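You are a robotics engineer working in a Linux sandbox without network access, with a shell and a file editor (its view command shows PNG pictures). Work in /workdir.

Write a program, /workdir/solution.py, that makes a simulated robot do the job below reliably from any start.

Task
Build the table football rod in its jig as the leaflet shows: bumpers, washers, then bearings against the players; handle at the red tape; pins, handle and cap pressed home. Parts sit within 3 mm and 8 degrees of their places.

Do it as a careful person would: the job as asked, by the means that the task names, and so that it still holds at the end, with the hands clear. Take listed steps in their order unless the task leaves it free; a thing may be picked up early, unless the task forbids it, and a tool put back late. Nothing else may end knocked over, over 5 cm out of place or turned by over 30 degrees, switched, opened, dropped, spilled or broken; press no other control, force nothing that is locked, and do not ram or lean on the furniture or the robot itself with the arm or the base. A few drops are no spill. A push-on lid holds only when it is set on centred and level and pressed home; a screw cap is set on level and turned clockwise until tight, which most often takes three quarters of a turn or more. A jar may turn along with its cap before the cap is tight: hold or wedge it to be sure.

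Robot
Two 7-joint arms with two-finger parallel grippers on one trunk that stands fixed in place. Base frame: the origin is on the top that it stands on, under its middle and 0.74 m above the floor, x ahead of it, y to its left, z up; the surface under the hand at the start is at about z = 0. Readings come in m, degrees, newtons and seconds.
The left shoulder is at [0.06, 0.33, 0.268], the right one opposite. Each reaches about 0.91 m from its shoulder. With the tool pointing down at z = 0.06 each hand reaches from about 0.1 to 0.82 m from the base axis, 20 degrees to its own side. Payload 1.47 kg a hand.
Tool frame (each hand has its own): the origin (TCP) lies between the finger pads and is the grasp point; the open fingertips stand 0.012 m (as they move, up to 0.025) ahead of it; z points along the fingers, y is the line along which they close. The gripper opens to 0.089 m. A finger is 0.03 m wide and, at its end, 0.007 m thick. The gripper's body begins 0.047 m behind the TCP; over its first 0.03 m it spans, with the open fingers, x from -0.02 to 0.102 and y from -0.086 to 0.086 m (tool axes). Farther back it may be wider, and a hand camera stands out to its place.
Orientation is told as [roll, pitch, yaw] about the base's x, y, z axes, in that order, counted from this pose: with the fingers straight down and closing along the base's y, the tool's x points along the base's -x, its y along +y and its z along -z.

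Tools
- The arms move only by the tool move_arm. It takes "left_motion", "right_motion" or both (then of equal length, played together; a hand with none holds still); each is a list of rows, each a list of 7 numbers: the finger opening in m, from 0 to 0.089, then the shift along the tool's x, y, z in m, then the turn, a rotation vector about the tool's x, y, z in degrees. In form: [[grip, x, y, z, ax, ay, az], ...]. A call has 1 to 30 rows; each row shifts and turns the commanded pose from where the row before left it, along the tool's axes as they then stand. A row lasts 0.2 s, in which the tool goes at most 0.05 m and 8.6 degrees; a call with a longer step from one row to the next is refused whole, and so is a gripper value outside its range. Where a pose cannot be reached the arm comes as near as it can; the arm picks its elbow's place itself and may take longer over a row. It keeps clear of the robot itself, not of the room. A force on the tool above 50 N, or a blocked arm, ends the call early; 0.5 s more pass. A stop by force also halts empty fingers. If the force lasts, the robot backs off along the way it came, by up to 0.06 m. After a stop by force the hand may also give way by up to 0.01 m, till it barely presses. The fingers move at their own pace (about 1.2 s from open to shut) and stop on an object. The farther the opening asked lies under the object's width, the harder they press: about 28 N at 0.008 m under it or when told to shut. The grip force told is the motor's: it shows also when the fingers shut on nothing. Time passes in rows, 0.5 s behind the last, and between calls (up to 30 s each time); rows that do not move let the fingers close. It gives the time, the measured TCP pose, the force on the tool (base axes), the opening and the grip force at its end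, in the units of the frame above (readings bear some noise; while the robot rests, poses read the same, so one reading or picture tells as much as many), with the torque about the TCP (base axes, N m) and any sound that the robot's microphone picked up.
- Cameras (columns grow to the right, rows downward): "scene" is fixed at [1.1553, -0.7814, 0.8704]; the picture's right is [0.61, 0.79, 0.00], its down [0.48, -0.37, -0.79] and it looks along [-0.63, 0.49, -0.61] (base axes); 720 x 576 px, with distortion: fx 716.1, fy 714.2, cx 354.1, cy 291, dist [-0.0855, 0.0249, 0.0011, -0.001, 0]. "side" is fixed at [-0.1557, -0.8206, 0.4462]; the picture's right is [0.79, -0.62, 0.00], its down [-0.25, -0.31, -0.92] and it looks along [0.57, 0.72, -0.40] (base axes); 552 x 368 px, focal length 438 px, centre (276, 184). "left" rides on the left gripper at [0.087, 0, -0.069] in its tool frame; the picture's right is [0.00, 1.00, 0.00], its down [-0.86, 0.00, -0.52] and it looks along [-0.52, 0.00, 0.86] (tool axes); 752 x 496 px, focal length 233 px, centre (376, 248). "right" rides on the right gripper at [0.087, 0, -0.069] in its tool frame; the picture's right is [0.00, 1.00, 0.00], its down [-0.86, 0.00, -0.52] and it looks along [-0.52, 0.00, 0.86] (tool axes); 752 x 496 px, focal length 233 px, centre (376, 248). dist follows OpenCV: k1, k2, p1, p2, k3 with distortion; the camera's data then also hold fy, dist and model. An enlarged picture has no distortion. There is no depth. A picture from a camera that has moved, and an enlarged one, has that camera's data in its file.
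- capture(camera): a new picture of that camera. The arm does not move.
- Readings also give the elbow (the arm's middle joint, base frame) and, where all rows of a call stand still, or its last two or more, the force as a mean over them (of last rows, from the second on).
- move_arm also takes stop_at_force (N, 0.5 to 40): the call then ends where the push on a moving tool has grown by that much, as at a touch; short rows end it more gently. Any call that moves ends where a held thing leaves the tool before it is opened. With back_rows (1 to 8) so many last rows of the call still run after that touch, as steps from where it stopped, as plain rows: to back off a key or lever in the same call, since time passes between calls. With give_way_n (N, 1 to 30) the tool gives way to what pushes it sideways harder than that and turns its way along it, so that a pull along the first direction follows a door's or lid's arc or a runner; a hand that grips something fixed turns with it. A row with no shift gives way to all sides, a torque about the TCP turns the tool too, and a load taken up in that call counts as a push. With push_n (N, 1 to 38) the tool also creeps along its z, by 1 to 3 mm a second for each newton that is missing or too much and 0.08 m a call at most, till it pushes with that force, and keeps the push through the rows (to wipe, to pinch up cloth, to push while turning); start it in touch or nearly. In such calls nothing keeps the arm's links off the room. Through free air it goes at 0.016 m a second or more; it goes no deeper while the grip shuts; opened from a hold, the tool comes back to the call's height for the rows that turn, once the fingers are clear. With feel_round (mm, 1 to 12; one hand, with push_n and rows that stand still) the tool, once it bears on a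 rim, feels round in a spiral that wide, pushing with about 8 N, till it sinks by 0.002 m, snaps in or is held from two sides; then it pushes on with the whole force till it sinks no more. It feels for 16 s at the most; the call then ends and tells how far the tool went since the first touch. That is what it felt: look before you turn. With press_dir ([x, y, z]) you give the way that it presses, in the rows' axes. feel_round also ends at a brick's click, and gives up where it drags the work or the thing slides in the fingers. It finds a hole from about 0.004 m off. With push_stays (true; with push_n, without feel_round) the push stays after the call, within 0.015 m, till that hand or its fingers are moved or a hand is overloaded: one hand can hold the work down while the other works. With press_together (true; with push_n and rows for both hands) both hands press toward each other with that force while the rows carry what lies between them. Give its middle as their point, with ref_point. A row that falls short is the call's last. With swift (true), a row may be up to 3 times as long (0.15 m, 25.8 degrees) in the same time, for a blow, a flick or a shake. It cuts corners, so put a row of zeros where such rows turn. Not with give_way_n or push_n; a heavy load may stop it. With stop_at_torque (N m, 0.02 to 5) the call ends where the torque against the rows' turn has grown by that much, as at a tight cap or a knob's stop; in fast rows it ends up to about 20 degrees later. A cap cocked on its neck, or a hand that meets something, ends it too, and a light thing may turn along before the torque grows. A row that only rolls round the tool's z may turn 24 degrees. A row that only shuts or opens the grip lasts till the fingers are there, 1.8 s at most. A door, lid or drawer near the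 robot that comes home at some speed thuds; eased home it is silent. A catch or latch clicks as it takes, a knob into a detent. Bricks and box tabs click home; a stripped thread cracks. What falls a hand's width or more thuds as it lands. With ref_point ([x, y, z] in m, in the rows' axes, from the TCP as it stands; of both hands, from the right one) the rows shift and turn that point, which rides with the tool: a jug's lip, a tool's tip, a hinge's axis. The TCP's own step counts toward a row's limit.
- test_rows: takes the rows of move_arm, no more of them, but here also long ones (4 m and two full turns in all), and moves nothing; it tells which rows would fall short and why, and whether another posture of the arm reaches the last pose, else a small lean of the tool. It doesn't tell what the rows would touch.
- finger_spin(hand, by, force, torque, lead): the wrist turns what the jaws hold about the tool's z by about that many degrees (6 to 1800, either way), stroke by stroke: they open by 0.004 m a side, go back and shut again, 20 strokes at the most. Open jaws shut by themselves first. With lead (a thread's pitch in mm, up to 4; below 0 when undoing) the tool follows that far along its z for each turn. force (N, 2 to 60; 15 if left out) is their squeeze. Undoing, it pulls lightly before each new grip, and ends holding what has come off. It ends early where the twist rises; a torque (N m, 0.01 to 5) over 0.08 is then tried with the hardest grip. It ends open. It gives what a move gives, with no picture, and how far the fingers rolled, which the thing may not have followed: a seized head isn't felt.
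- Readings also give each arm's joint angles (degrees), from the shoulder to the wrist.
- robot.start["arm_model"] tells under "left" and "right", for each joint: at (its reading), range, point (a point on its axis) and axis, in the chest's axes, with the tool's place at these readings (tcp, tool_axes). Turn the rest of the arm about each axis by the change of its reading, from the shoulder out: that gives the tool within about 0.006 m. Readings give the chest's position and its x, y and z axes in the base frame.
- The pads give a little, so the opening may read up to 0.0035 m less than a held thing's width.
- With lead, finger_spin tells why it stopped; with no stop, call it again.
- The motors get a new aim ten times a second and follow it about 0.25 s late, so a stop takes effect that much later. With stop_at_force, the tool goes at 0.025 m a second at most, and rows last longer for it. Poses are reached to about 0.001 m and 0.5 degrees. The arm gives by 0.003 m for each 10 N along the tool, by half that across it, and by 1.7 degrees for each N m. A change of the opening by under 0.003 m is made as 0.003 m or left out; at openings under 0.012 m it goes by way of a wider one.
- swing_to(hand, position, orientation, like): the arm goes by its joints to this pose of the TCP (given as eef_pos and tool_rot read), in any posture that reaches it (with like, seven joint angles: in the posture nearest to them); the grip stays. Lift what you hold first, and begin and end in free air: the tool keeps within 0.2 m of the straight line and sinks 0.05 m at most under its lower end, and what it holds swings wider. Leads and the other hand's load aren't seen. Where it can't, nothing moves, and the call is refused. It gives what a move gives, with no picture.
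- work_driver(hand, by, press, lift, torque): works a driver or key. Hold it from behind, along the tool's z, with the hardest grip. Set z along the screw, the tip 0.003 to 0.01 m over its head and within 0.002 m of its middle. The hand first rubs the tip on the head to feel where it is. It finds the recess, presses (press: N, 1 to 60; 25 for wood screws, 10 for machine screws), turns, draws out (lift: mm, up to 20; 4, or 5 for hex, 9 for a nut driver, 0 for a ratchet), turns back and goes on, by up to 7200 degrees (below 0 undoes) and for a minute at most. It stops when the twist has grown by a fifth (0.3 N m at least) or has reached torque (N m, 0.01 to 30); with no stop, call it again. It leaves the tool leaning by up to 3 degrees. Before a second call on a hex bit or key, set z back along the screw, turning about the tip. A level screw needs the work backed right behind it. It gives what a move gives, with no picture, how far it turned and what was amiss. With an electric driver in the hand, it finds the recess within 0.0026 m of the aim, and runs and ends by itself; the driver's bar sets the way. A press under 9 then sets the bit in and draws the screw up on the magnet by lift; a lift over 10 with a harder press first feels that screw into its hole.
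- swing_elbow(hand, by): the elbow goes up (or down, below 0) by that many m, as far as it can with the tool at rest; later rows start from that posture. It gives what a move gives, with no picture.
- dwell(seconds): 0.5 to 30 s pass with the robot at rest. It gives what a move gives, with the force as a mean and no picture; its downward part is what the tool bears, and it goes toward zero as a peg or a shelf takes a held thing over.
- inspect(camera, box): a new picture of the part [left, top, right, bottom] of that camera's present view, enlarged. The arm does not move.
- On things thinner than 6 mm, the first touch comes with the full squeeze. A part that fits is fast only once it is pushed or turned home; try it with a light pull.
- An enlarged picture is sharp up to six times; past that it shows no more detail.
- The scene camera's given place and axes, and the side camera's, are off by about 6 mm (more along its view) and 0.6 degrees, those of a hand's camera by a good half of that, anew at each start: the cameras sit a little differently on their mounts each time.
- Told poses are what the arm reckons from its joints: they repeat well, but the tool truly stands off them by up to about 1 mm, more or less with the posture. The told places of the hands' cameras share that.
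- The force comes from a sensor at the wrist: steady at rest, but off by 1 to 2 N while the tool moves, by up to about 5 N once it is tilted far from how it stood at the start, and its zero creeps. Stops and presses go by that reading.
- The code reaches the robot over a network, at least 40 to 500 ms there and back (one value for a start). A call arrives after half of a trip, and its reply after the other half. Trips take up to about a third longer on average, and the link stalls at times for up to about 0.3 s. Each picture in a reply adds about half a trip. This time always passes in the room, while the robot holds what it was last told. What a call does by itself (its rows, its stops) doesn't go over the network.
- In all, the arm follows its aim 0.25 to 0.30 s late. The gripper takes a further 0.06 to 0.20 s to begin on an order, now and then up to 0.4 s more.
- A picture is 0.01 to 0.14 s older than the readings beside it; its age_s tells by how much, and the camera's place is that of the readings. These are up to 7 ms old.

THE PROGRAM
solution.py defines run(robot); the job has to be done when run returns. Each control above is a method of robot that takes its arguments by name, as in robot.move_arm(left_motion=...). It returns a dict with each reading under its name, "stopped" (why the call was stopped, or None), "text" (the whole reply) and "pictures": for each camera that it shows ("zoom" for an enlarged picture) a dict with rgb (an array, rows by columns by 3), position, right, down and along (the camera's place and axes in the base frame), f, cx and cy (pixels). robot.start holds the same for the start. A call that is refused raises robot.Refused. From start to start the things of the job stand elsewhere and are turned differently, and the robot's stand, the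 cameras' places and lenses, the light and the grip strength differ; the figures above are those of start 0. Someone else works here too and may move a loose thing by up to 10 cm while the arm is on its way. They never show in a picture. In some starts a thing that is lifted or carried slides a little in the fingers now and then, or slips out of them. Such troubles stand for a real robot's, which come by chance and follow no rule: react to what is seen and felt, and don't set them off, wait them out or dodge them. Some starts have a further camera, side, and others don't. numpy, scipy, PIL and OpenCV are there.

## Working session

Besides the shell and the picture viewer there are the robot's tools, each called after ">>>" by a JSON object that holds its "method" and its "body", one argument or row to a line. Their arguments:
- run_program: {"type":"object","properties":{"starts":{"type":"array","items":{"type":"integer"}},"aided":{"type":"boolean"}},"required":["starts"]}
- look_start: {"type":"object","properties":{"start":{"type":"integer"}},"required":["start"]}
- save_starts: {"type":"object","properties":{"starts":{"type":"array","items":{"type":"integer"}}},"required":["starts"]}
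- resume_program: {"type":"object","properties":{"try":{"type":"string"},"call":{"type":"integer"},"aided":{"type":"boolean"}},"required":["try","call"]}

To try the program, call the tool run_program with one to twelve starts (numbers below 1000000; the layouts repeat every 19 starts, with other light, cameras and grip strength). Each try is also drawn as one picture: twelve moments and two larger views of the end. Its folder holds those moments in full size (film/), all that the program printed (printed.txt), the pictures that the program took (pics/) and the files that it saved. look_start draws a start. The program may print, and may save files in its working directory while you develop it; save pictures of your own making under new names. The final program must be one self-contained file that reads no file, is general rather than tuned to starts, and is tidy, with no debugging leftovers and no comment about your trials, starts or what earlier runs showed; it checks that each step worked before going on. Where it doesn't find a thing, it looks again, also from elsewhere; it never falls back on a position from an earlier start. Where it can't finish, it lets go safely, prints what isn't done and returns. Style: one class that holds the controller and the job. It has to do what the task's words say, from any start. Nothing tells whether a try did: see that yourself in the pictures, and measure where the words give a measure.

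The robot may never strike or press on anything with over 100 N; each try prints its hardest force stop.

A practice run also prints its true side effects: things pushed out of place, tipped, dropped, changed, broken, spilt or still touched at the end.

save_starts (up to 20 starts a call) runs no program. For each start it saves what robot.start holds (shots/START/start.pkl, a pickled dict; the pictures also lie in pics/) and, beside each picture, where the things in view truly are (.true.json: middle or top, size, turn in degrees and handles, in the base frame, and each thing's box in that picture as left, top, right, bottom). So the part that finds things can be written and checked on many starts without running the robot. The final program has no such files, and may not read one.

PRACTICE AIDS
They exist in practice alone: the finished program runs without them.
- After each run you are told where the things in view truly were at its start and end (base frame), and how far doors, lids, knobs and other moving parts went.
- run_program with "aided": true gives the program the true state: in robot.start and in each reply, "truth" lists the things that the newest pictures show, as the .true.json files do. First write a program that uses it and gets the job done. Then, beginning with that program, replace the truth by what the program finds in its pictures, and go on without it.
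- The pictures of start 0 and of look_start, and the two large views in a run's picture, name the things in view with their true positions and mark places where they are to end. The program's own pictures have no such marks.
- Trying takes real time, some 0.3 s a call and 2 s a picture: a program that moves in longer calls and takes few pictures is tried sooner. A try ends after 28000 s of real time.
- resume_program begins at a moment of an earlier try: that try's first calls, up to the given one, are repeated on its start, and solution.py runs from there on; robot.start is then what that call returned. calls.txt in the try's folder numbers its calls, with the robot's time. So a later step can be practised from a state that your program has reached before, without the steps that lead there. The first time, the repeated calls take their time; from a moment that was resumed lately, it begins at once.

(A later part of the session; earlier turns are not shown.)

```bash
cd /workdir && ls && wc -l src/*.py && cat dev_t.py
```

```text
__pycache__
build.sh
c.sh
cal0_0.npy
cal0_1.npy
dev.py
dev_a.py
dev_collect.py
dev_r.py
dev_t.py
e1.py
ed.py
kin.py
lg.sh
lib0.py
mont.py
off.py
pics
runs
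shots
solution.py
src
src_bak1
src_bak2
start0
t1.py
t10.py
t11.py
t12.py
t13.py
t14.py
t15.py
t16.py
t17.py
t2.py
t3.py
t4.py
t5.py
t6.py
t7.py
t8.py
t9.py
top.py
tr.py
v.py
vw.py
   145 src/a_head.py
   177 src/b_shapes.py
   227 src/b_sight.py
   379 src/c_motion.py
   268 src/d_vision.py
   256 src/e_handling.py
   426 src/f_job.py
     4 src/z_run.py
  1882 total
def run(robot):
    b=restore(Dev,robot,glob.glob('/workdir/runs/054_start229*/ck_room_for_the_players.pkl')[0]); REC.b=b
    t=min(b.all_of('pin'),key=lambda t:np.linalg.norm(spot(t.pose)[:2]*1e3-[411,-20])); keep=GRIPS['pin']; out=[]
    for yaw,pitch,aside in ((90,0,0),(90,0,9),(90,19,0),(90,-19,9),(90,30,0),(90,-30,9),(90,42,9),(90,-42,9),(79,19,9),(112,19,9),(68,-10,0),(90,10,9)):
        GRIPS['pin']=[(yaw,8.4,(0,-.6),-2.0,.8,(pitch,),aside,.3)]
        W=[w for w in b.grasps(t)]; W=[w for w in W if w.demerit>.3+aside/150-1e-6]; m=b.marks(t,W,[t.pose],.005)[:,0]
        if not W or m.max()<=0: out.append('-'); continue
        h,i=np.unravel_index(m.argmax(),m.shape); h=HANDS[h]; b.setbacks=[]
        try:
            ok=b.pick(h,t,W[i]); out.append('%s/%s:%s w%.1f'%(yaw,pitch,ok,b.width(h)*1e3)); b.robot.log('TEST',out[-1])
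            if ok: b.put_down(h,frame([.42,-.02,0],turn(Z,heading(axis(t.pose,0))))@LIES['pin'])
        except Lost: out.append('LOST')
        b.find_again(t)
    print(out)
```

```bash
cd /workdir && cat src/e_handling.py
```

```text
    # ------------------------------------------------------------------ taking and setting down

    def grasps(self, thing):
        """Ways to hold a thing: the tool's pose in its frame, its width there, and a demerit."""
        ways, level = [], turn(Z, heading(axis(thing.pose, 1)) - 90.0)
        ground = min(self.ground(spot(thing.pose)), max(0.0, spot(thing.pose)[2] - spot(LIES[thing.kind])[2] + 0.001))
        grips = UPENDED_GRIPS if upright(thing.pose) else GRIPS
        for yaw, width, (along, height), depth, floor, pitches, aside, demerit in grips[thing.kind]:
            middle = spot(thing.pose) + (axis(thing.pose, 0) * along + Z * height) * MM
            rolls = (0, -10, 10) if demerit else (0,)
            for side, pitch, roll, offset in product((0.0, 180.0), pitches, rolls, {0, -aside, aside}):
                axes = level @ attitude(yaw + side, pitch, roll)
                pose = frame(middle - axes @ [offset * MM, 0.0, tip_reach(width * MM) - depth * MM], axes)
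                corners = [(x, y * (width / 2 + 8) * MM, tip_reach(width * MM) - z) for x, z in FINGERTIP for y in (-1, 1)]
                lift = max(0.0, ground + floor * MM - placed(pose, corners)[:, 2].min())
                if lift <= 0.7 * max(depth, 0) * MM:
                    ways.append(SimpleNamespace(
                        pose=inverse(thing.pose) @ shifted(pose, Z * lift), width=width * MM, exact=not demerit,
                        demerit=demerit + abs(pitch - pitches[0]) / 250 + (abs(offset) + abs(roll)) / 150))
        return ways

    def marks(self, thing, ways, poses, gap, skip=()):
        """Marks for holding a thing at some poses, by hand, pose and way to hold it."""
        marks = np.zeros((len(HANDS), len(poses), len(ways)))
        for width in {way.width for way in ways}:
            chosen = [index for index, way in enumerate(ways) if way.width == width]
            tools = (np.asarray(poses)[:, None] @ np.array([ways[index].pose for index in chosen])).reshape(-1, 4, 4)
            for row, hand in enumerate(HANDS):
                low = self.rate(hand, tools, width + gap, (thing, *skip))
                high = (self.postures(hand, shifted(tools, Z * HOVER))[1] - 3.0) / 10.0
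                mark = np.minimum(low, high)
                marks[row][:, chosen] = (mark * (1.0 - 0.5 * axis(tools, 1)[:, 2] ** 2 * (mark > 0))).reshape(len(poses), -1)
        return marks - [way.demerit for way in ways] * (marks > 0) * marks

    def open_places(self, thing):
        """Poses on open table, away from where the rod is to go, at which a thing can be put down."""
        ground = level_grid(0.012)[70:250:10, 150:-150:10].reshape(-1, 3)
        free = np.minimum(self.clearance(ground[:, None], 0.0, (thing,), enough=0.1),
                          np.abs(placed(inverse(self.all_of("jig")[0].pose), ground)[:, 0]) - 0.02)
        merit = np.minimum(free - extent(thing.kind)[1], 0.045) - 0.03 * np.abs(ground[:, 1])
        lie = LIES[thing.kind]
        if thing.kind in UPENDED and upright(thing.pose):
            lie = frame(spot(UPENDED[thing.kind]), thing.pose[:3, :3])
        poses = []
        for _ in range(3):
            place = ground[merit.argmax()] * [1, 1, 0]
            merit[np.linalg.norm(ground - place, axis=1) < 0.15] = -1.0
            centred = shifted(lie, -extent(thing.kind)[0] * [1, 1, 0])
            poses += list(frame(place, turn(Z, np.arange(0.0, 360.0, 30.0))) @ centred)
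        return np.array(poses)

    def plan(self, thing, goals, skip=(), aside=False):
        """Picks a hand, a way to hold the thing and a goal; or a place on the way, if none suits."""
        def best(ways, here, there, goals, direct):
            both = np.minimum(here, there) + 0.1 * (here + there) * (np.minimum(here, there) > 0)
            row, goal, way = np.unravel_index(np.argmax(both), both.shape)
            return SimpleNamespace(thing=thing, hand=HANDS[row], way=ways[way], goal=goals[goal], direct=direct,
                                   mark=both.max())

        ways = self.grasps(thing)
        exact = [way for way in ways if way.exact]
        if not exact:
            return SimpleNamespace(thing=thing, direct=False, mark=0.0)
        there = self.marks(thing, exact, goals, 0.004, skip)
        direct = best(exact, self.marks(thing, exact, [thing.pose], 0.005), there, goals, True)
        if direct.mark > 0.5 and not aside:
            return direct
        here = self.marks(thing, ways, [thing.pose], 0.005)
        places = self.open_places(thing)
        onward = np.minimum(self.marks(thing, exact, places, 0.012), there.max(1, keepdims=True)).max((0, 2))
        chosen = np.argsort(-here.max((0, 1)))[:8]
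        ways = [ways[index] for index in chosen]
        down = np.minimum(self.marks(thing, ways, places, 0.008), onward[:, None])
        staged = best(ways, here[:, :, chosen], down, places, False)
        return staged if aside or direct.mark <= 0 or staged.mark > 1.3 * direct.mark + 0.15 else direct

    def pick(self, hand, thing, way):
        """Takes a thing and lifts it. Returns False if it has to be planned anew."""
        self.park(OTHER[hand])
        planned = thing.pose
        gap = max((0.02, 0.014, 0.009, 0.005), key=lambda gap: gap + self.rate(
            hand, (planned @ way.pose)[None], way.width + gap, (thing,), 0.003)[0])
        self.set_grip(hand, max(way.width + gap, 0.024))
        self.travel(hand, shifted(planned @ way.pose, Z * HOVER))
        turns = [0.0, -8.0, 8.0] + ([180.0, 172.0, 188.0] if thing.kind == "pin" else [])
        if not self.look_at(hand, thing, (3, 3, 0, 0, 0, 6), turns):
            self.find_again(thing)
            return False
        tool = thing.pose @ way.pose
        if angle_between(thing.pose, planned) > 15 or self.rate(hand, tool[None], way.width + gap, (thing,))[0] <= 0:
            return False
        self.opening[hand] = way.width + gap
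        self.settle(hand, shifted(tool, Z * 0.03))
        if self.shift(hand, -Z * 0.012, step=0.004, stop_at_force=4.0):
            self.settle(hand, shifted(tool, Z * 0.018))
            self.shift(hand, -Z * 0.018, step=0.003, rest=1, stop_at_force=4.0)
        if spot(self.pose(hand))[2] > spot(tool)[2] + 0.002:
            self.setbacks.append((hand, tool, 0.3))
            self.shift(hand, Z * HOVER)
            return False
        self.settle(hand, tool)
        self.set_grip(hand, way.width - SQUEEZE.get(thing.kind, 0.008))
        if abs(self.width(hand) - way.width) > 0.0045:
            self.setbacks.append((hand, tool, 0.6))
            self.release(hand, way.width + gap)
            return False
        self.held[hand] = thing, inverse(thing.pose) @ tool @ frame(spot(inverse(tool) @ self.pose(hand)) * [1, 0, 1])
        self.shift(hand, Z * 0.012, step=0.006)
        self.shift(hand, Z * (HOVER - 0.012), step=0.02)
        return True

    def release(self, hand, opening, away=Z * HOVER):
        """Opens the fingers and takes the hand away."""
        if self.held[hand]:
            self.held[hand][0].pose = self.held_pose(hand)
        self.held[hand] = None
        self.set_grip(hand, opening)
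        self.shift(hand, unit(away) * 0.015, step=0.008)
        self.shift(hand, away - unit(away) * 0.015)

    def carry(self, hand, pose, toward=None):
        """Brings the held thing to a pose in free air and returns a view of it. If it has slid, it is set down."""
        self.travel(hand, pose @ self.held[hand][1])
        view = self.look_in_hand(hand, toward)
        if view is None:
            raise Lost(self.put_aside(hand))
        return view

    def bring(self, hand, pose):
        self.settle(hand, pose @ self.held[hand][1])

    def feel_down(self, hand, goal, force=3.0):
        """Lowers the held thing to a goal's height, or till it touches. Returns how far above it it stays."""
        def above():
            return spot(self.held_pose(hand))[2] - spot(goal)[2]

        self.shift(hand, -Z * (above() + 0.002), step=0.0015, rest=1, stop_at_force=force)
        return above()

    def put_down(self, hand, pose):
        """Sets the held thing on the table."""
        thing = self.held[hand][0]
        self.travel(hand, shifted(pose, Z * HOVER) @ self.held[hand][1])
        doubt = 0.0 if self.look_in_hand(hand) else 0.02
        self.bring(hand, shifted(pose, Z * (0.012 + doubt)))
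        self.feel_down(hand, shifted(pose, -Z * doubt), 2.0)
        self.release(hand, self.width(hand) + 0.012)
        thing.pose = pose

    def put_aside(self, hand):
        """Sets the held thing on the best open place, and returns it."""
        thing, grasp = self.held[hand]
        places = self.open_places(thing)
        self.put_down(hand, places[self.rate(hand, places @ grasp, self.opening[hand] + 0.02).argmax()])
        return thing

    def handiest(self, stages, opening, skip, hands=HANDS):
        """The hand, and the first pose of the series, that suit best all along; and their mark."""
        options = []
        for hand in hands:
            marks = np.min([self.rate(hand, poses, opening, skip) for poses in stages], 0)
            effort = np.abs(self.postures(hand, stages[0])[0] - self.joints(hand)).max(1) / 1000
            effort += np.linalg.norm(spot(stages[0]) - self.shoulder[hand], axis=1) + 2.0 * (1.0 + axis(stages[0], 2)[:, 2])
            best = np.argmax(marks - effort)
            options.append((marks[best] - effort[best], hand, stages[0][best], marks[best]))
        return max(options, key=lambda option: option[0])[1:]

    def pushers(self, opening, way, place):
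        """Tool poses in which a finger's edge or face stands at a place on the ground, facing along a way."""
        tools, half, cloud = [], opening / 2, hand_cloud(opening)[0]
        for side in (-1, 1):
            faces = [(90.0 * (1 + side), side * FINGER_EDGE, (half + 0.0035) * finger * bool(opening) + off)
                     for finger, off in product((-1, 1), (0.0, -0.004, 0.004))]
            faces += [(-90.0 * side, off, side * along) for along, off in product((half + 0.0135, -half), (0.0, -0.008, 0.008))]
            for (yaw, x, y), pitch, roll in product(set(faces), LEANS, LEANS[:3]):
                axes = attitude(heading(way) + yaw, pitch, roll)
                tools.append(frame(place - axes @ [x, y, tip_reach(opening) - 0.004], axes))
        tools = np.array(tools)
        lifts = place[2] + 0.0012 - placed(tools, cloud)[:, :, 2].min(1)
        return shifted(tools, np.outer(lifts, Z))[lifts < 0.0095]

    def plan_shove(self, thing, push):
        """The hand, opening and pose with which a finger can best shove a thing over the ground; and a mark."""
        way, plans = unit(push), [SimpleNamespace(mark=0.0)]
        behind = spot(thing.pose) + way * (((corners_of(thing.kind, thing.pose) - spot(thing.pose)) @ way).min() - 0.004)
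        offsets = np.linspace(0.0, push + way * 0.004, 3 + int(np.linalg.norm(push) / 0.015))
        for opening in (0.0, 0.04, 0.065, 0.085):
            tools = self.pushers(opening, way, np.append(behind[:2], self.ground(spot(thing.pose))))
            cloud, room = hand_cloud(opening)
            for index, offset in enumerate(offsets):
                tools = tools[self.clearance(placed(tools, cloud) + offset, room, [thing] if index else [], 0.002) > 0.0005]
            if len(tools):
                stages = [shifted(tools, offset) for offset in (*offsets[[0, len(offsets) // 2, -1]], Z * HOVER)]
                hand, tool, mark = self.handiest(stages, opening, [thing])
                plans.append(SimpleNamespace(hand=hand, tool=tool, opening=opening, push=push, mark=mark))
                if mark > 0.4:
                    break
        return max(plans, key=lambda plan: plan.mark)

    def can_slide(self, thing, push):
        swept = corners_of(thing.kind, thing.pose) + np.linspace(0.0, 1.0, 12)[:, None, None] * push
        free = self.clearance(swept, 0.0, [thing])
        return free.min() > min(free[0], 0.0) - 0.001

    def shove(self, thing, plan):
        hand, way = plan.hand, unit(plan.push)
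        self.park(OTHER[hand])
        self.set_grip(hand, plan.opening)
        self.travel(hand, shifted(plan.tool, Z * HOVER))
        self.settle(hand, shifted(plan.tool, Z * 0.035))
        if self.move(hand, plan.tool, step=0.005, stop_at_force=4.0):
            self.shift(hand, plan.push + way * 0.004, step=0.003, stop_at_force=5.0)
            thing.pose = shifted(thing.pose, way * max(0.0, (spot(self.pose(hand)) - spot(plan.tool)) @ way - 0.004))
        else:
            self.setbacks.append((hand, plan.tool, 0.3))
        self.shift(hand, -way * 0.003)
        self.shift(hand, Z * HOVER)

    def free(self, thing):
        """Shoves a part that is hard to take to where it is easier. Returns False if there is no way to."""
        pushes = [turn(Z, yaw) @ axis(self.station(1, 0.0), 0) * length
                  for length, yaw in product((0.02, 0.045, 0.075, 0.11), range(0, 360, 15))]
        pushes = np.array([np.zeros(3)] + [push for push in pushes if self.can_slide(thing, push)])
        ways = sorted(self.grasps(thing), key=lambda way: way.demerit)[:40]
        now, *gains = self.marks(thing, ways, shifted(thing.pose, pushes), 0.005).max((0, 2), initial=0.0)
        options = sorted(((min(gain, 0.6) - 2.0 * np.linalg.norm(push), push) for gain, push in zip(gains, pushes[1:])
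                          if gain > now + 0.1), key=lambda option: -option[0])
        best = SimpleNamespace(mark=0.0)
        for _, push in options[:24]:
            best = max(best, self.plan_shove(thing, push), key=lambda plan: plan.mark)
            if best.mark > 0.25:
                break
        if best.mark > 0:
            self.shove(thing, best)
            self.find_again(thing)
        return best.mark > 0

    def fetch(self, kind, goals, skip=()):
        """Gets a loose thing of a kind into a hand that can bring it to one of the goals."""
        for _ in range(10):
            plans = [self.plan(thing, goals, skip) for thing in self.all_of(kind) if not thing.fitted]
            plan = max(plans, key=lambda plan: plan.mark + 0.5 * plan.direct * (plan.mark > 0.2))
            if plan.mark < TIGHT:
                before = plan.thing.pose
                self.find_again(plan.thing)
                if apart(before, plan.thing.pose, 0.005, 10.0) or self.free(plan.thing):
                    continue
                plan = self.plan(plan.thing, goals, skip)
            if plan.mark <= 0:
                break
            if self.pick(plan.hand, plan.thing, plan.way):
                if plan.direct:
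                    return plan.hand, plan.thing, plan.goal
                self.put_down(plan.hand, plan.goal)
        raise Trouble(f"a {kind} could not be taken")
```

```bash
cd /workdir && cat src/a_head.py src/b_shapes.py
```

```text
"""Builds the table football rod in its jig with two arms and their hand cameras."""

from itertools import product
from types import SimpleNamespace

import cv2
import numpy as np
from scipy.optimize import least_squares
from scipy.spatial import ConvexHull
from scipy.spatial.transform import Rotation

HANDS = ("left", "right")
SIDE = {"left": 1.0, "right": -1.0}
OTHER = {"left": "right", "right": "left"}
X, Y, Z = np.eye(3)
MM = 0.001
MAX_OPENING = 0.089


def unit(vector):
    return np.asarray(vector, float) / np.linalg.norm(vector)


def turn(axis, degrees):
    return Rotation.from_rotvec(np.multiply.outer(degrees, unit(axis)), degrees=True).as_matrix()


def heading(vector):
    return np.degrees(np.arctan2(vector[..., 1], vector[..., 0]))


def wrap(degrees, period=360.0):
    return (degrees + period / 2) % period - period / 2


def attitude(yaw, pitch=0.0, roll=0.0):
    """Tool axes as columns. A positive pitch raises the camera's side of the hand."""
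    return turn(Z, yaw) @ turn(Y, pitch) @ turn(X, roll) @ np.diag([-1.0, 1.0, -1.0])


def frame(position=(0.0, 0.0, 0.0), axes=np.eye(3)):
    """A pose, or a stack of them, as 4 by 4 matrices."""
    position = np.asarray(position, float)
    pose = np.zeros(np.broadcast_shapes(position.shape[:-1], axes.shape[:-2]) + (4, 4))
    pose[..., :3, :3], pose[..., :3, 3], pose[..., 3, 3] = axes, position, 1.0
    return pose


def spot(pose):
    return pose[..., :3, 3]


def axis(pose, index):
    return pose[..., :3, index]


def placed(pose, points):
    """Points of a frame, told in the frame that its pose is told in."""
    return np.asarray(points, float) @ np.swapaxes(pose[..., :3, :3], -1, -2) + (
        spot(pose)[..., None, :] if pose.ndim > 2 else spot(pose))


def inverse(pose):
    return np.linalg.inv(pose)


def shifted(pose, offset):
    return frame(offset) @ pose


def turned_about(pose, point, degrees, direction=Z):
    return frame(point, turn(direction, degrees)) @ shifted(pose, -np.asarray(point))


def level_axes(pose):
    return turn(Z, heading(axis(pose, 0)))


def upright(pose):
    return abs(axis(pose, 0)[2]) > 0.9


def angle_between(first, second):
    return float(np.degrees(np.linalg.norm(Rotation.from_matrix(first[:3, :3].T @ second[:3, :3]).as_rotvec())))


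def apart(first, second, distance, degrees):
    return np.linalg.norm(spot(first) - spot(second)) > distance or angle_between(first, second) > degrees


def tip_reach(opening):
    """How far the fingertips stand ahead of the TCP at this opening."""
    return float(np.interp(opening, [0.0, 0.016, 0.032, 0.045, 0.06, 0.089],
                           [0.0241, 0.0249, 0.0246, 0.0235, 0.021, 0.0122]))


def lattice(low, high, spacing):
    """Points on the faces of a box."""
    lines = [np.linspace(a, b, int(np.ceil(abs(b - a) / spacing)) + 1) for a, b in zip(low, high)]
    points = np.stack(np.meshgrid(*lines), -1).reshape(-1, 3)
    return points[(np.isclose(points, low) | np.isclose(points, high)).any(1)]


def hand_cloud(opening):
    """Points on the gripper in the tool frame, and the room that each of them needs."""
    half, tip = opening / 2 / MM, tip_reach(opening) / MM
    finger = [((-11, half, tip - 4), (11, half + 7, tip), 5, 0),
              ((-15, half, tip - 34), (15, half + 7, tip - 4), 8, 0),
              ((-9, half + 7, tip - 42), (9, half + 13.5, tip - 8), 9, 0),
              ((-14, half + 4, tip - 58), (14, half + 22, tip - 42), 14, 2),
              ((-16, 10, -47), (16, 52 + half * 0.6, tip - 58), 20, 3),
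              ((-22, 10, -77), (30, 66 + half * 0.45, -47), 26, 4),
              ((30, 12, -100), (102, 46, -50), 25, 4),
              ((-43, 12, -150), (43, 45, -64), 29, 4)]
    points = [lattice(low, high, spacing) for low, high, spacing, _ in finger]
    room = np.concatenate([np.full(len(part), row[3]) for part, row in zip(points, finger)])
    points = np.concatenate(points)
    return np.concatenate([points, points * [1, -1, 1]]) * MM, np.tile(room, 2) * MM


def project(view, points):
    local = (np.asarray(points, float) - spot(view.pose)) @ view.pose[:3, :3]
    return view.centre + view.f * local[..., :2] / np.maximum(local[..., 2:], 1e-4)


def sight(view, pixels):
    flat = (np.asarray(pixels, float) - view.centre) / view.f
    return np.concatenate([flat, np.ones_like(flat[..., :1])], -1) @ view.pose[:3, :3].T


def on_plane(view, pixels, origin, normal=Z):
    """Where the lines of sight meet a plane."""
    rays, eye = sight(view, pixels), spot(view.pose)
    return eye + rays * (((origin - eye) @ normal) / (rays @ normal))[..., None]


def twist(values):
    """The pose that a shift and a rotation vector stand for."""
    return frame(values[:3], Rotation.from_rotvec(values[3:]).as_matrix())


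def told_pose(picture):
    axes = np.column_stack([picture["right"], picture["down"], picture["along"]])
    return frame(picture["position"], Rotation.from_matrix(axes).as_matrix())


def piece(colour, corners, solid=True):
    """A convex piece of a drawing, from its corners in mm. Markings are not solid."""
    corners = np.array(corners, float) * MM
    return SimpleNamespace(colour=colour, corners=corners, solid=solid, low=corners.min(0), high=corners.max(0),
                           planes=np.unique(ConvexHull(corners).equations.round(7), axis=0))


def block(colour, x, y, z, solid=True):
    x, y, z = [(-side, side) if np.isscalar(side) else side for side in (x, y, z)]
    return piece(colour, [(a, b, c) for a in x for b in y for c in z], solid)


def gap_to(pose, part, point):
    """From the box round a piece to a point, in the piece's axes."""
    local = (point - spot(pose)) @ pose[:3, :3]
    return local - np.clip(local, part.low, part.high)


def circle(radius, count=28):
    angles = np.linspace(0.0, 2 * np.pi, count, endpoint=False)
    return radius * np.column_stack([np.cos(angles), np.sin(angles)])


def turned(colour, profile, z=0.0, y=0.0, solid=True):
    """A piece that is round about x, from pairs of x and radius."""
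    return piece(colour, [(x, y + a, z + b) for x, radius in profile for a, b in circle(radius)], solid)


def dot(colour, x, y, z, radius):
    return piece(colour, [(x + a, y + b, z + c) for a, b in circle(radius, 20) for c in (-0.1, 0.1)], False)


def jaws(profile):
    """The two halves of a V block, from pairs of x and z."""
    return [piece("yellow", [(sign * x, y, z) for x, z in profile for y in (-19.8, 19.8)]) for sign in (-1, 1)]


def corners_of(kind, pose=np.eye(4)):
    return placed(pose, np.concatenate([part.corners for part in DRAWINGS[kind]]))


def extent(kind):
    """The middle of a thing in its own frame, and the radius round it."""
    corners = corners_of(kind)
    middle = (corners.min(0) + corners.max(0)) / 2
    return middle, float(np.linalg.norm(corners - middle, axis=1).max())


def half_length(kind):
    return max(part.high[0] for part in DRAWINGS[kind])


# The kit. Players and chests have their origin under the pin hole and x toward the head; round parts
# have x along their axis, toward the pin's point and toward the mouth of the cap and of the handle.
STATIONS = (-170, 0, 170)
SCREWS = np.array([(x, y, 12.0) for x in (-62.0, 38.0) for y in (-85.0, 85.0)]) * MM
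NESTS = [(kind, x, y, wide, long) for x in (-34, 34)
         for kind, y, wide, long in (("bumper", 117, 17, 15), ("washer", 69, 18.5, 6.5), ("bearing", 21, 23.5, 18))]
NESTS += [("cap", 34, -52, 15, 15), ("handle", -34, -80, 19, 59)]
MARKINGS = [turned("red", [(-365, 8.1), (-345, 8.1)], solid=False)] + [dot("black", x, 0, 8, 2.6) for x in STATIONS]
DRAWINGS = {
    "player": [block("yellow", 20, 15, (0, 6.5)), *jaws([(4.6, 6.5), (4.6, 9.3), (10.2, 15), (20, 15), (20, 6.5)]),
               dot("black", 0, 0, 6.5, 2.8), block("white", (-35.4, -20.7), 12.5, (8, 23.6)),
               block("yellow", (-58.8, -35.4), 8.4, (11, 20)), block("black", (-72.3, -58.8), 10.6, (9.5, 22)),
               turned("skin", [(24, 6), (30, 10), (37.6, 10.2)], 15.5),
               turned("hair", [(37.6, 10.5), (42.5, 9), (46.2, 4)], 15.5)],
    "chest": [*jaws([(4.6, 8), (4.6, 5.6), (10.2, 0), (19.8, 0), (19.8, 8)]), block("yellow", 19.8, 14.8, (8, 13.7)),
              dot("black", 0, 0, 13.7, 2.9), block("white", 18.8, (8, 12), (13.6, 13.8), False),
              block("white", 18.8, (-12, -8), (13.6, 13.8), False)],
    "pin": [turned("black", [(-4, 5.3), (-3.2, 6), (4, 6)]), turned("steel", [(4, 2.15), (31.3, 2.15), (33, 1)])],
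    "bumper": [turned("black", [(-11, 13), (11, 13)])],
    "washer": [turned("white", [(-2.5, 14.5), (2.5, 14.5)])],
    "bearing": [turned("blue", [(-14, 19.6), (-10.8, 19.6)]), turned("blue", [(-10.8, 14), (10.8, 14)]),
                turned("blue", [(10.8, 19.6), (14, 19.6)])],
    "cap": [turned("grey", [(-10.8, 11.1), (10.8, 11.1)])],
    "handle": [turned("black", [(-54.5, 14.8), (54.5, 14.8)])],
    "rod": [turned("steel", [(x, 7.9), (x + 110, 7.9)]) for x in range(-440, 440, 110)] + MARKINGS,
    "markings": MARKINGS,
    "gleam": [turned("steel", [(x, 6.4), (x + 55, 6.4)]) for x in range(-440, 440, 55)] + MARKINGS[:1],
    "rest": [block("wood", 15, 25, (0, 14))] + [block("wood", x, 10, (14, 26)) for x in ((-15, -9), (9, 15))],
    "jig": [block("wood", (-73, 60), 215, (0, 12))]
           + [block("wood", 24, (y - 19, y + 19), (12, 30)) for y in STATIONS]
           + [block("wood", (51, 59), (y - 10, y + 10), (12, 47)) for y in STATIONS],
    "screw": [dot("screw", 0, 0, 0, 4)],
    "tray": [block("wood", 66, 142, (0, 6))]
            + [block("wood", (x - wide, x + wide), (y - long, y + long), (6, 11)) for _, x, y, wide, long in NESTS],
    "pin block": [block("wood", 14, 60, (0, 25))],
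    "dish": [piece("white", [(x + 22 * np.sign(x), y + 22 * np.sign(y), z) for x, y in circle(10, 18) @ turn(Z, 5)[:2, :2]
                             for z in (2, 18)]),
             turned("white", [(x, y) for x, y in circle(17.5, 18) if y > 1], 20.5)],
    "leaflet": [piece("white", [(x, y, z) for x, z in ((0, 0), (148, 264), (148, 0)) for y in (-210, 210)])],
}
COLOURS = {"table": (112, 74, 68), "wood": (187, 152, 95), "yellow": (215, 180, 45), "white": (225, 225, 225),
           "black": (24, 21, 21), "blue": (50, 90, 170), "grey": (130, 130, 133), "steel": (150, 145, 145),
           "screw": (150, 150, 155), "skin": (225, 175, 140), "hair": (55, 38, 32), "red": (200, 40, 35)}

# How many of each there are, the mark of a sure match, and the patch that gives one away: its colours,
# its size and its place on the thing (mm).
KIT = {kind: SimpleNamespace(count=count, sure=sure, colours=colours.split(), size=size, patch=patch)
       for kind, count, sure, colours, size, patch in (
           ("jig", 1, 0.4, "wood", (133, 430), (-6.5, 0, 12)),
           ("leaflet", 1, 0.5, "white", (30, 400), (15, 0, 20)),
           ("tray", 1, 0.4, "wood", (132, 284), (0, 0, 6)),
           ("rod", 1, 0.4, "red", (14, 18), (-355, 0, 0)),
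           ("player", 3, 0.36, "yellow wood", (34, 34), (0, 0, 10)),
           ("chest", 3, 0.36, "yellow wood white", (38, 38), (0, 0, 10)),
           ("pin block", 1, 0.4, "wood", (28, 120), (0, 0, 25)),
           ("rest", 2, 0.45, "wood", (30, 50), (0, 0, 14)),
           ("dish", 1, 0.4, "white grey", (60, 60), (0, 0, 18)),
           ("bearing", 2, 0.45, "blue", (28, 28), (0, 0, 0)),
           ("handle", 1, 0.5, "black", (100, 100), (0, 0, 0)),
           ("bumper", 2, 0.6, "black", (22, 22), (0, 0, 0)),
           ("washer", 2, 0.55, "white", (14, 14), (0, 0, 0)),
           ("cap", 1, 0.42, "grey", (18, 18), (0, 0, 0)),
           ("pin", 3, 0.58, "black", (9, 9), (0, 0, 0)))}
FIXTURES = ("jig", "leaflet", "tray", "pin block", "rest", "dish")
IN_TRAY = ("bumper", "washer", "bearing", "cap", "handle")

# For the larger things, the turns that are tried (to either side, and their step) and the shifts (m).
SWEEPS = {"jig": (12.0, 1.5, 0.02), "leaflet": (9.0, 3.0, 0.08), "tray": (12.0, 2.0, 0.02), "rod": (6.0, 0.5, 0.006),
          "pin block": (12.0, 4.0, 0.012), "rest": (6.0, 6.0, 0.01), "dish": (45.0, 10.0, 0.01),
          "handle": (180.0, 10.0, 0.02)}

# How the parts lie when they are the right way up, and how those stand that have fallen on an end.
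LIES = {kind: frame() for kind in KIT}
LIES.update({kind: frame(Z * DRAWINGS[kind][0].high[2], turn(Z, -90.0 if kind == "cap" else 90.0)) for kind in IN_TRAY},
            pin=frame(Z * 0.0065, turn(Y, 8.0)), rod=frame(Z * 0.022, turn(Z, 90.0)))
UPENDED = {kind: frame(Z * half_length(kind), turn(Y, 90.0)) for kind in IN_TRAY[:4]}
END_FOR_END = frame(axes=turn(Z, 180.0))

# Ways to take a part that lies with its x level: the closing line's turn from its y, its width there,
# the gripped spot along x and up, how far the tips pass it, the least height of the tips over the
# table (all mm), the hand's pitches, how far off the pad's middle the spot may be, and a demerit.
# A part sits exactly in the jaws only in the way without demerit; the others serve to fetch it out.
LEANS = (0, -15, 15, -30, 30)
GRIPS = {
    "player": [(0, 40, (0, 10), 7, 1.5, LEANS, 0, 0.0), (0, 25, (-39, 16), 7, 1.5, LEANS[:3], 0, 0.15),
               (0, 21, (-66, 16), 7, 1.5, LEANS, 8, 0.4)],
    "chest": [(0, 30, (0, 12), 3.2, 8.8, (0,), 0, 0.0), (0, 40, (0, 5), 4, 1, LEANS, 8, 0.1),
              (90, 40, (0, 7), 5, 1, LEANS, 8, 0.1)],
    "pin": [(0, 12, (0, 0), 5, 0.8, (-8, 0, -15), 0, 0.0), (0, 4.3, (24, 0), 2.4, 0.8, LEANS[:3], 0, 0.3),
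            (0, 4.3, (29, 0), 1.8, 0.8, LEANS[3:], 0, 0.35)]
           + [(yaw, 12, (0, 0), 3.2, 0.8, LEANS + (-45, 45), 8, 0.1 + abs(yaw) / 120) for yaw in (0, 15, -15, 30, -30)]
           + [(yaw, 8.4, (0, -0.6), -2.0, 0.8, (0, -10, 10, -19, 19, -30, 30, -42, 42), 9, 0.3 + abs(yaw - 90) / 100)
              for yaw in (90, 79, 101, 68, 112)],
    "bumper": [(0, 26, (0, 0), 6, 1.5, LEANS, 0, 0.0)],
    "washer": [(0, 29, (0, 0), 7, 1.5, LEANS, 0, 0.0)],
    "bearing": [(0, 39, (0, 0), 9, 1.5, LEANS, 0, 0.0)],
    "cap": [(0, 22, (0, 0), 5, 1.5, LEANS, 0, 0.0)],
    "handle": [(0, 30, (0, 0), 7, 1.5, LEANS, 0, 0.0)],
}
UPENDED_GRIPS = {kind: [(yaw, GRIPS[kind][0][1], (0, 0), depth, 0.8, (-20, -30), aside, 0.0) for yaw in range(0, 180, 30)]
                 for kind, depth, aside in (("bumper", 5, 0), ("washer", 2, 9), ("bearing", 9, 0), ("cap", 5, 0))}
SQUEEZE = {"bumper": 0.003}
HOVER = 0.05
DESCENT = (0.009, 0.018, 0.028, 0.04)
ARM_ROOM = 0.128
FAIR, TIGHT = 0.2, 0.12

# Places in the jig and on the rod (m): heights over the table, and distances from the rod's middle.
PLAYER_FLOOR, ROD_HEIGHT, CHEST_TOP = 0.030, 0.0455, 0.060
ROD_END = 0.440
SEATS = {"bumper": 0.201, "washer": 0.2145, "bearing": 0.231, "cap": 0.435, "handle": 0.425}
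THREAD = {"bumper": 0.026, "washer": 0.02, "bearing": 0.03, "cap": 0.0145, "handle": 0.066}
ON_ROD = (3, 0.5, 0.3, 0, 0.5, 0.5)
FINGER_EDGE = 0.015
FINGERTIP = ((-0.015, 0.004), (-0.011, 0.0), (0.011, 0.0), (0.015, 0.004))
PRESS, PUSH_FITS = 34.0, 5
GIVE = 0.0003
PECKS = ((0, 0), (0, 1.3), (0, -1.3), (-1.3, 0), (1.3, 0), (0, 2.6), (0, -2.6), (-1.3, 1.3), (-1.3, -1.3), (1.3, 1.3),
         (1.3, -1.3), (-2.6, 0), (2.6, 0))

# Where the hands stand to look over the table: how far ahead, how far to their sides, and their pitch.
YAWS, SLANTS = range(0, 360, 30), (0.0, 15.0, 30.0)
STANDS = ((0.42, 0.25, 12.0), (0.25, 0.18, 0.0))
OTHER_STANDS = ((0.34, 0.14, 12.0), (0.42, 0.42, 12.0), (0.26, 0.34, 0.0))
```

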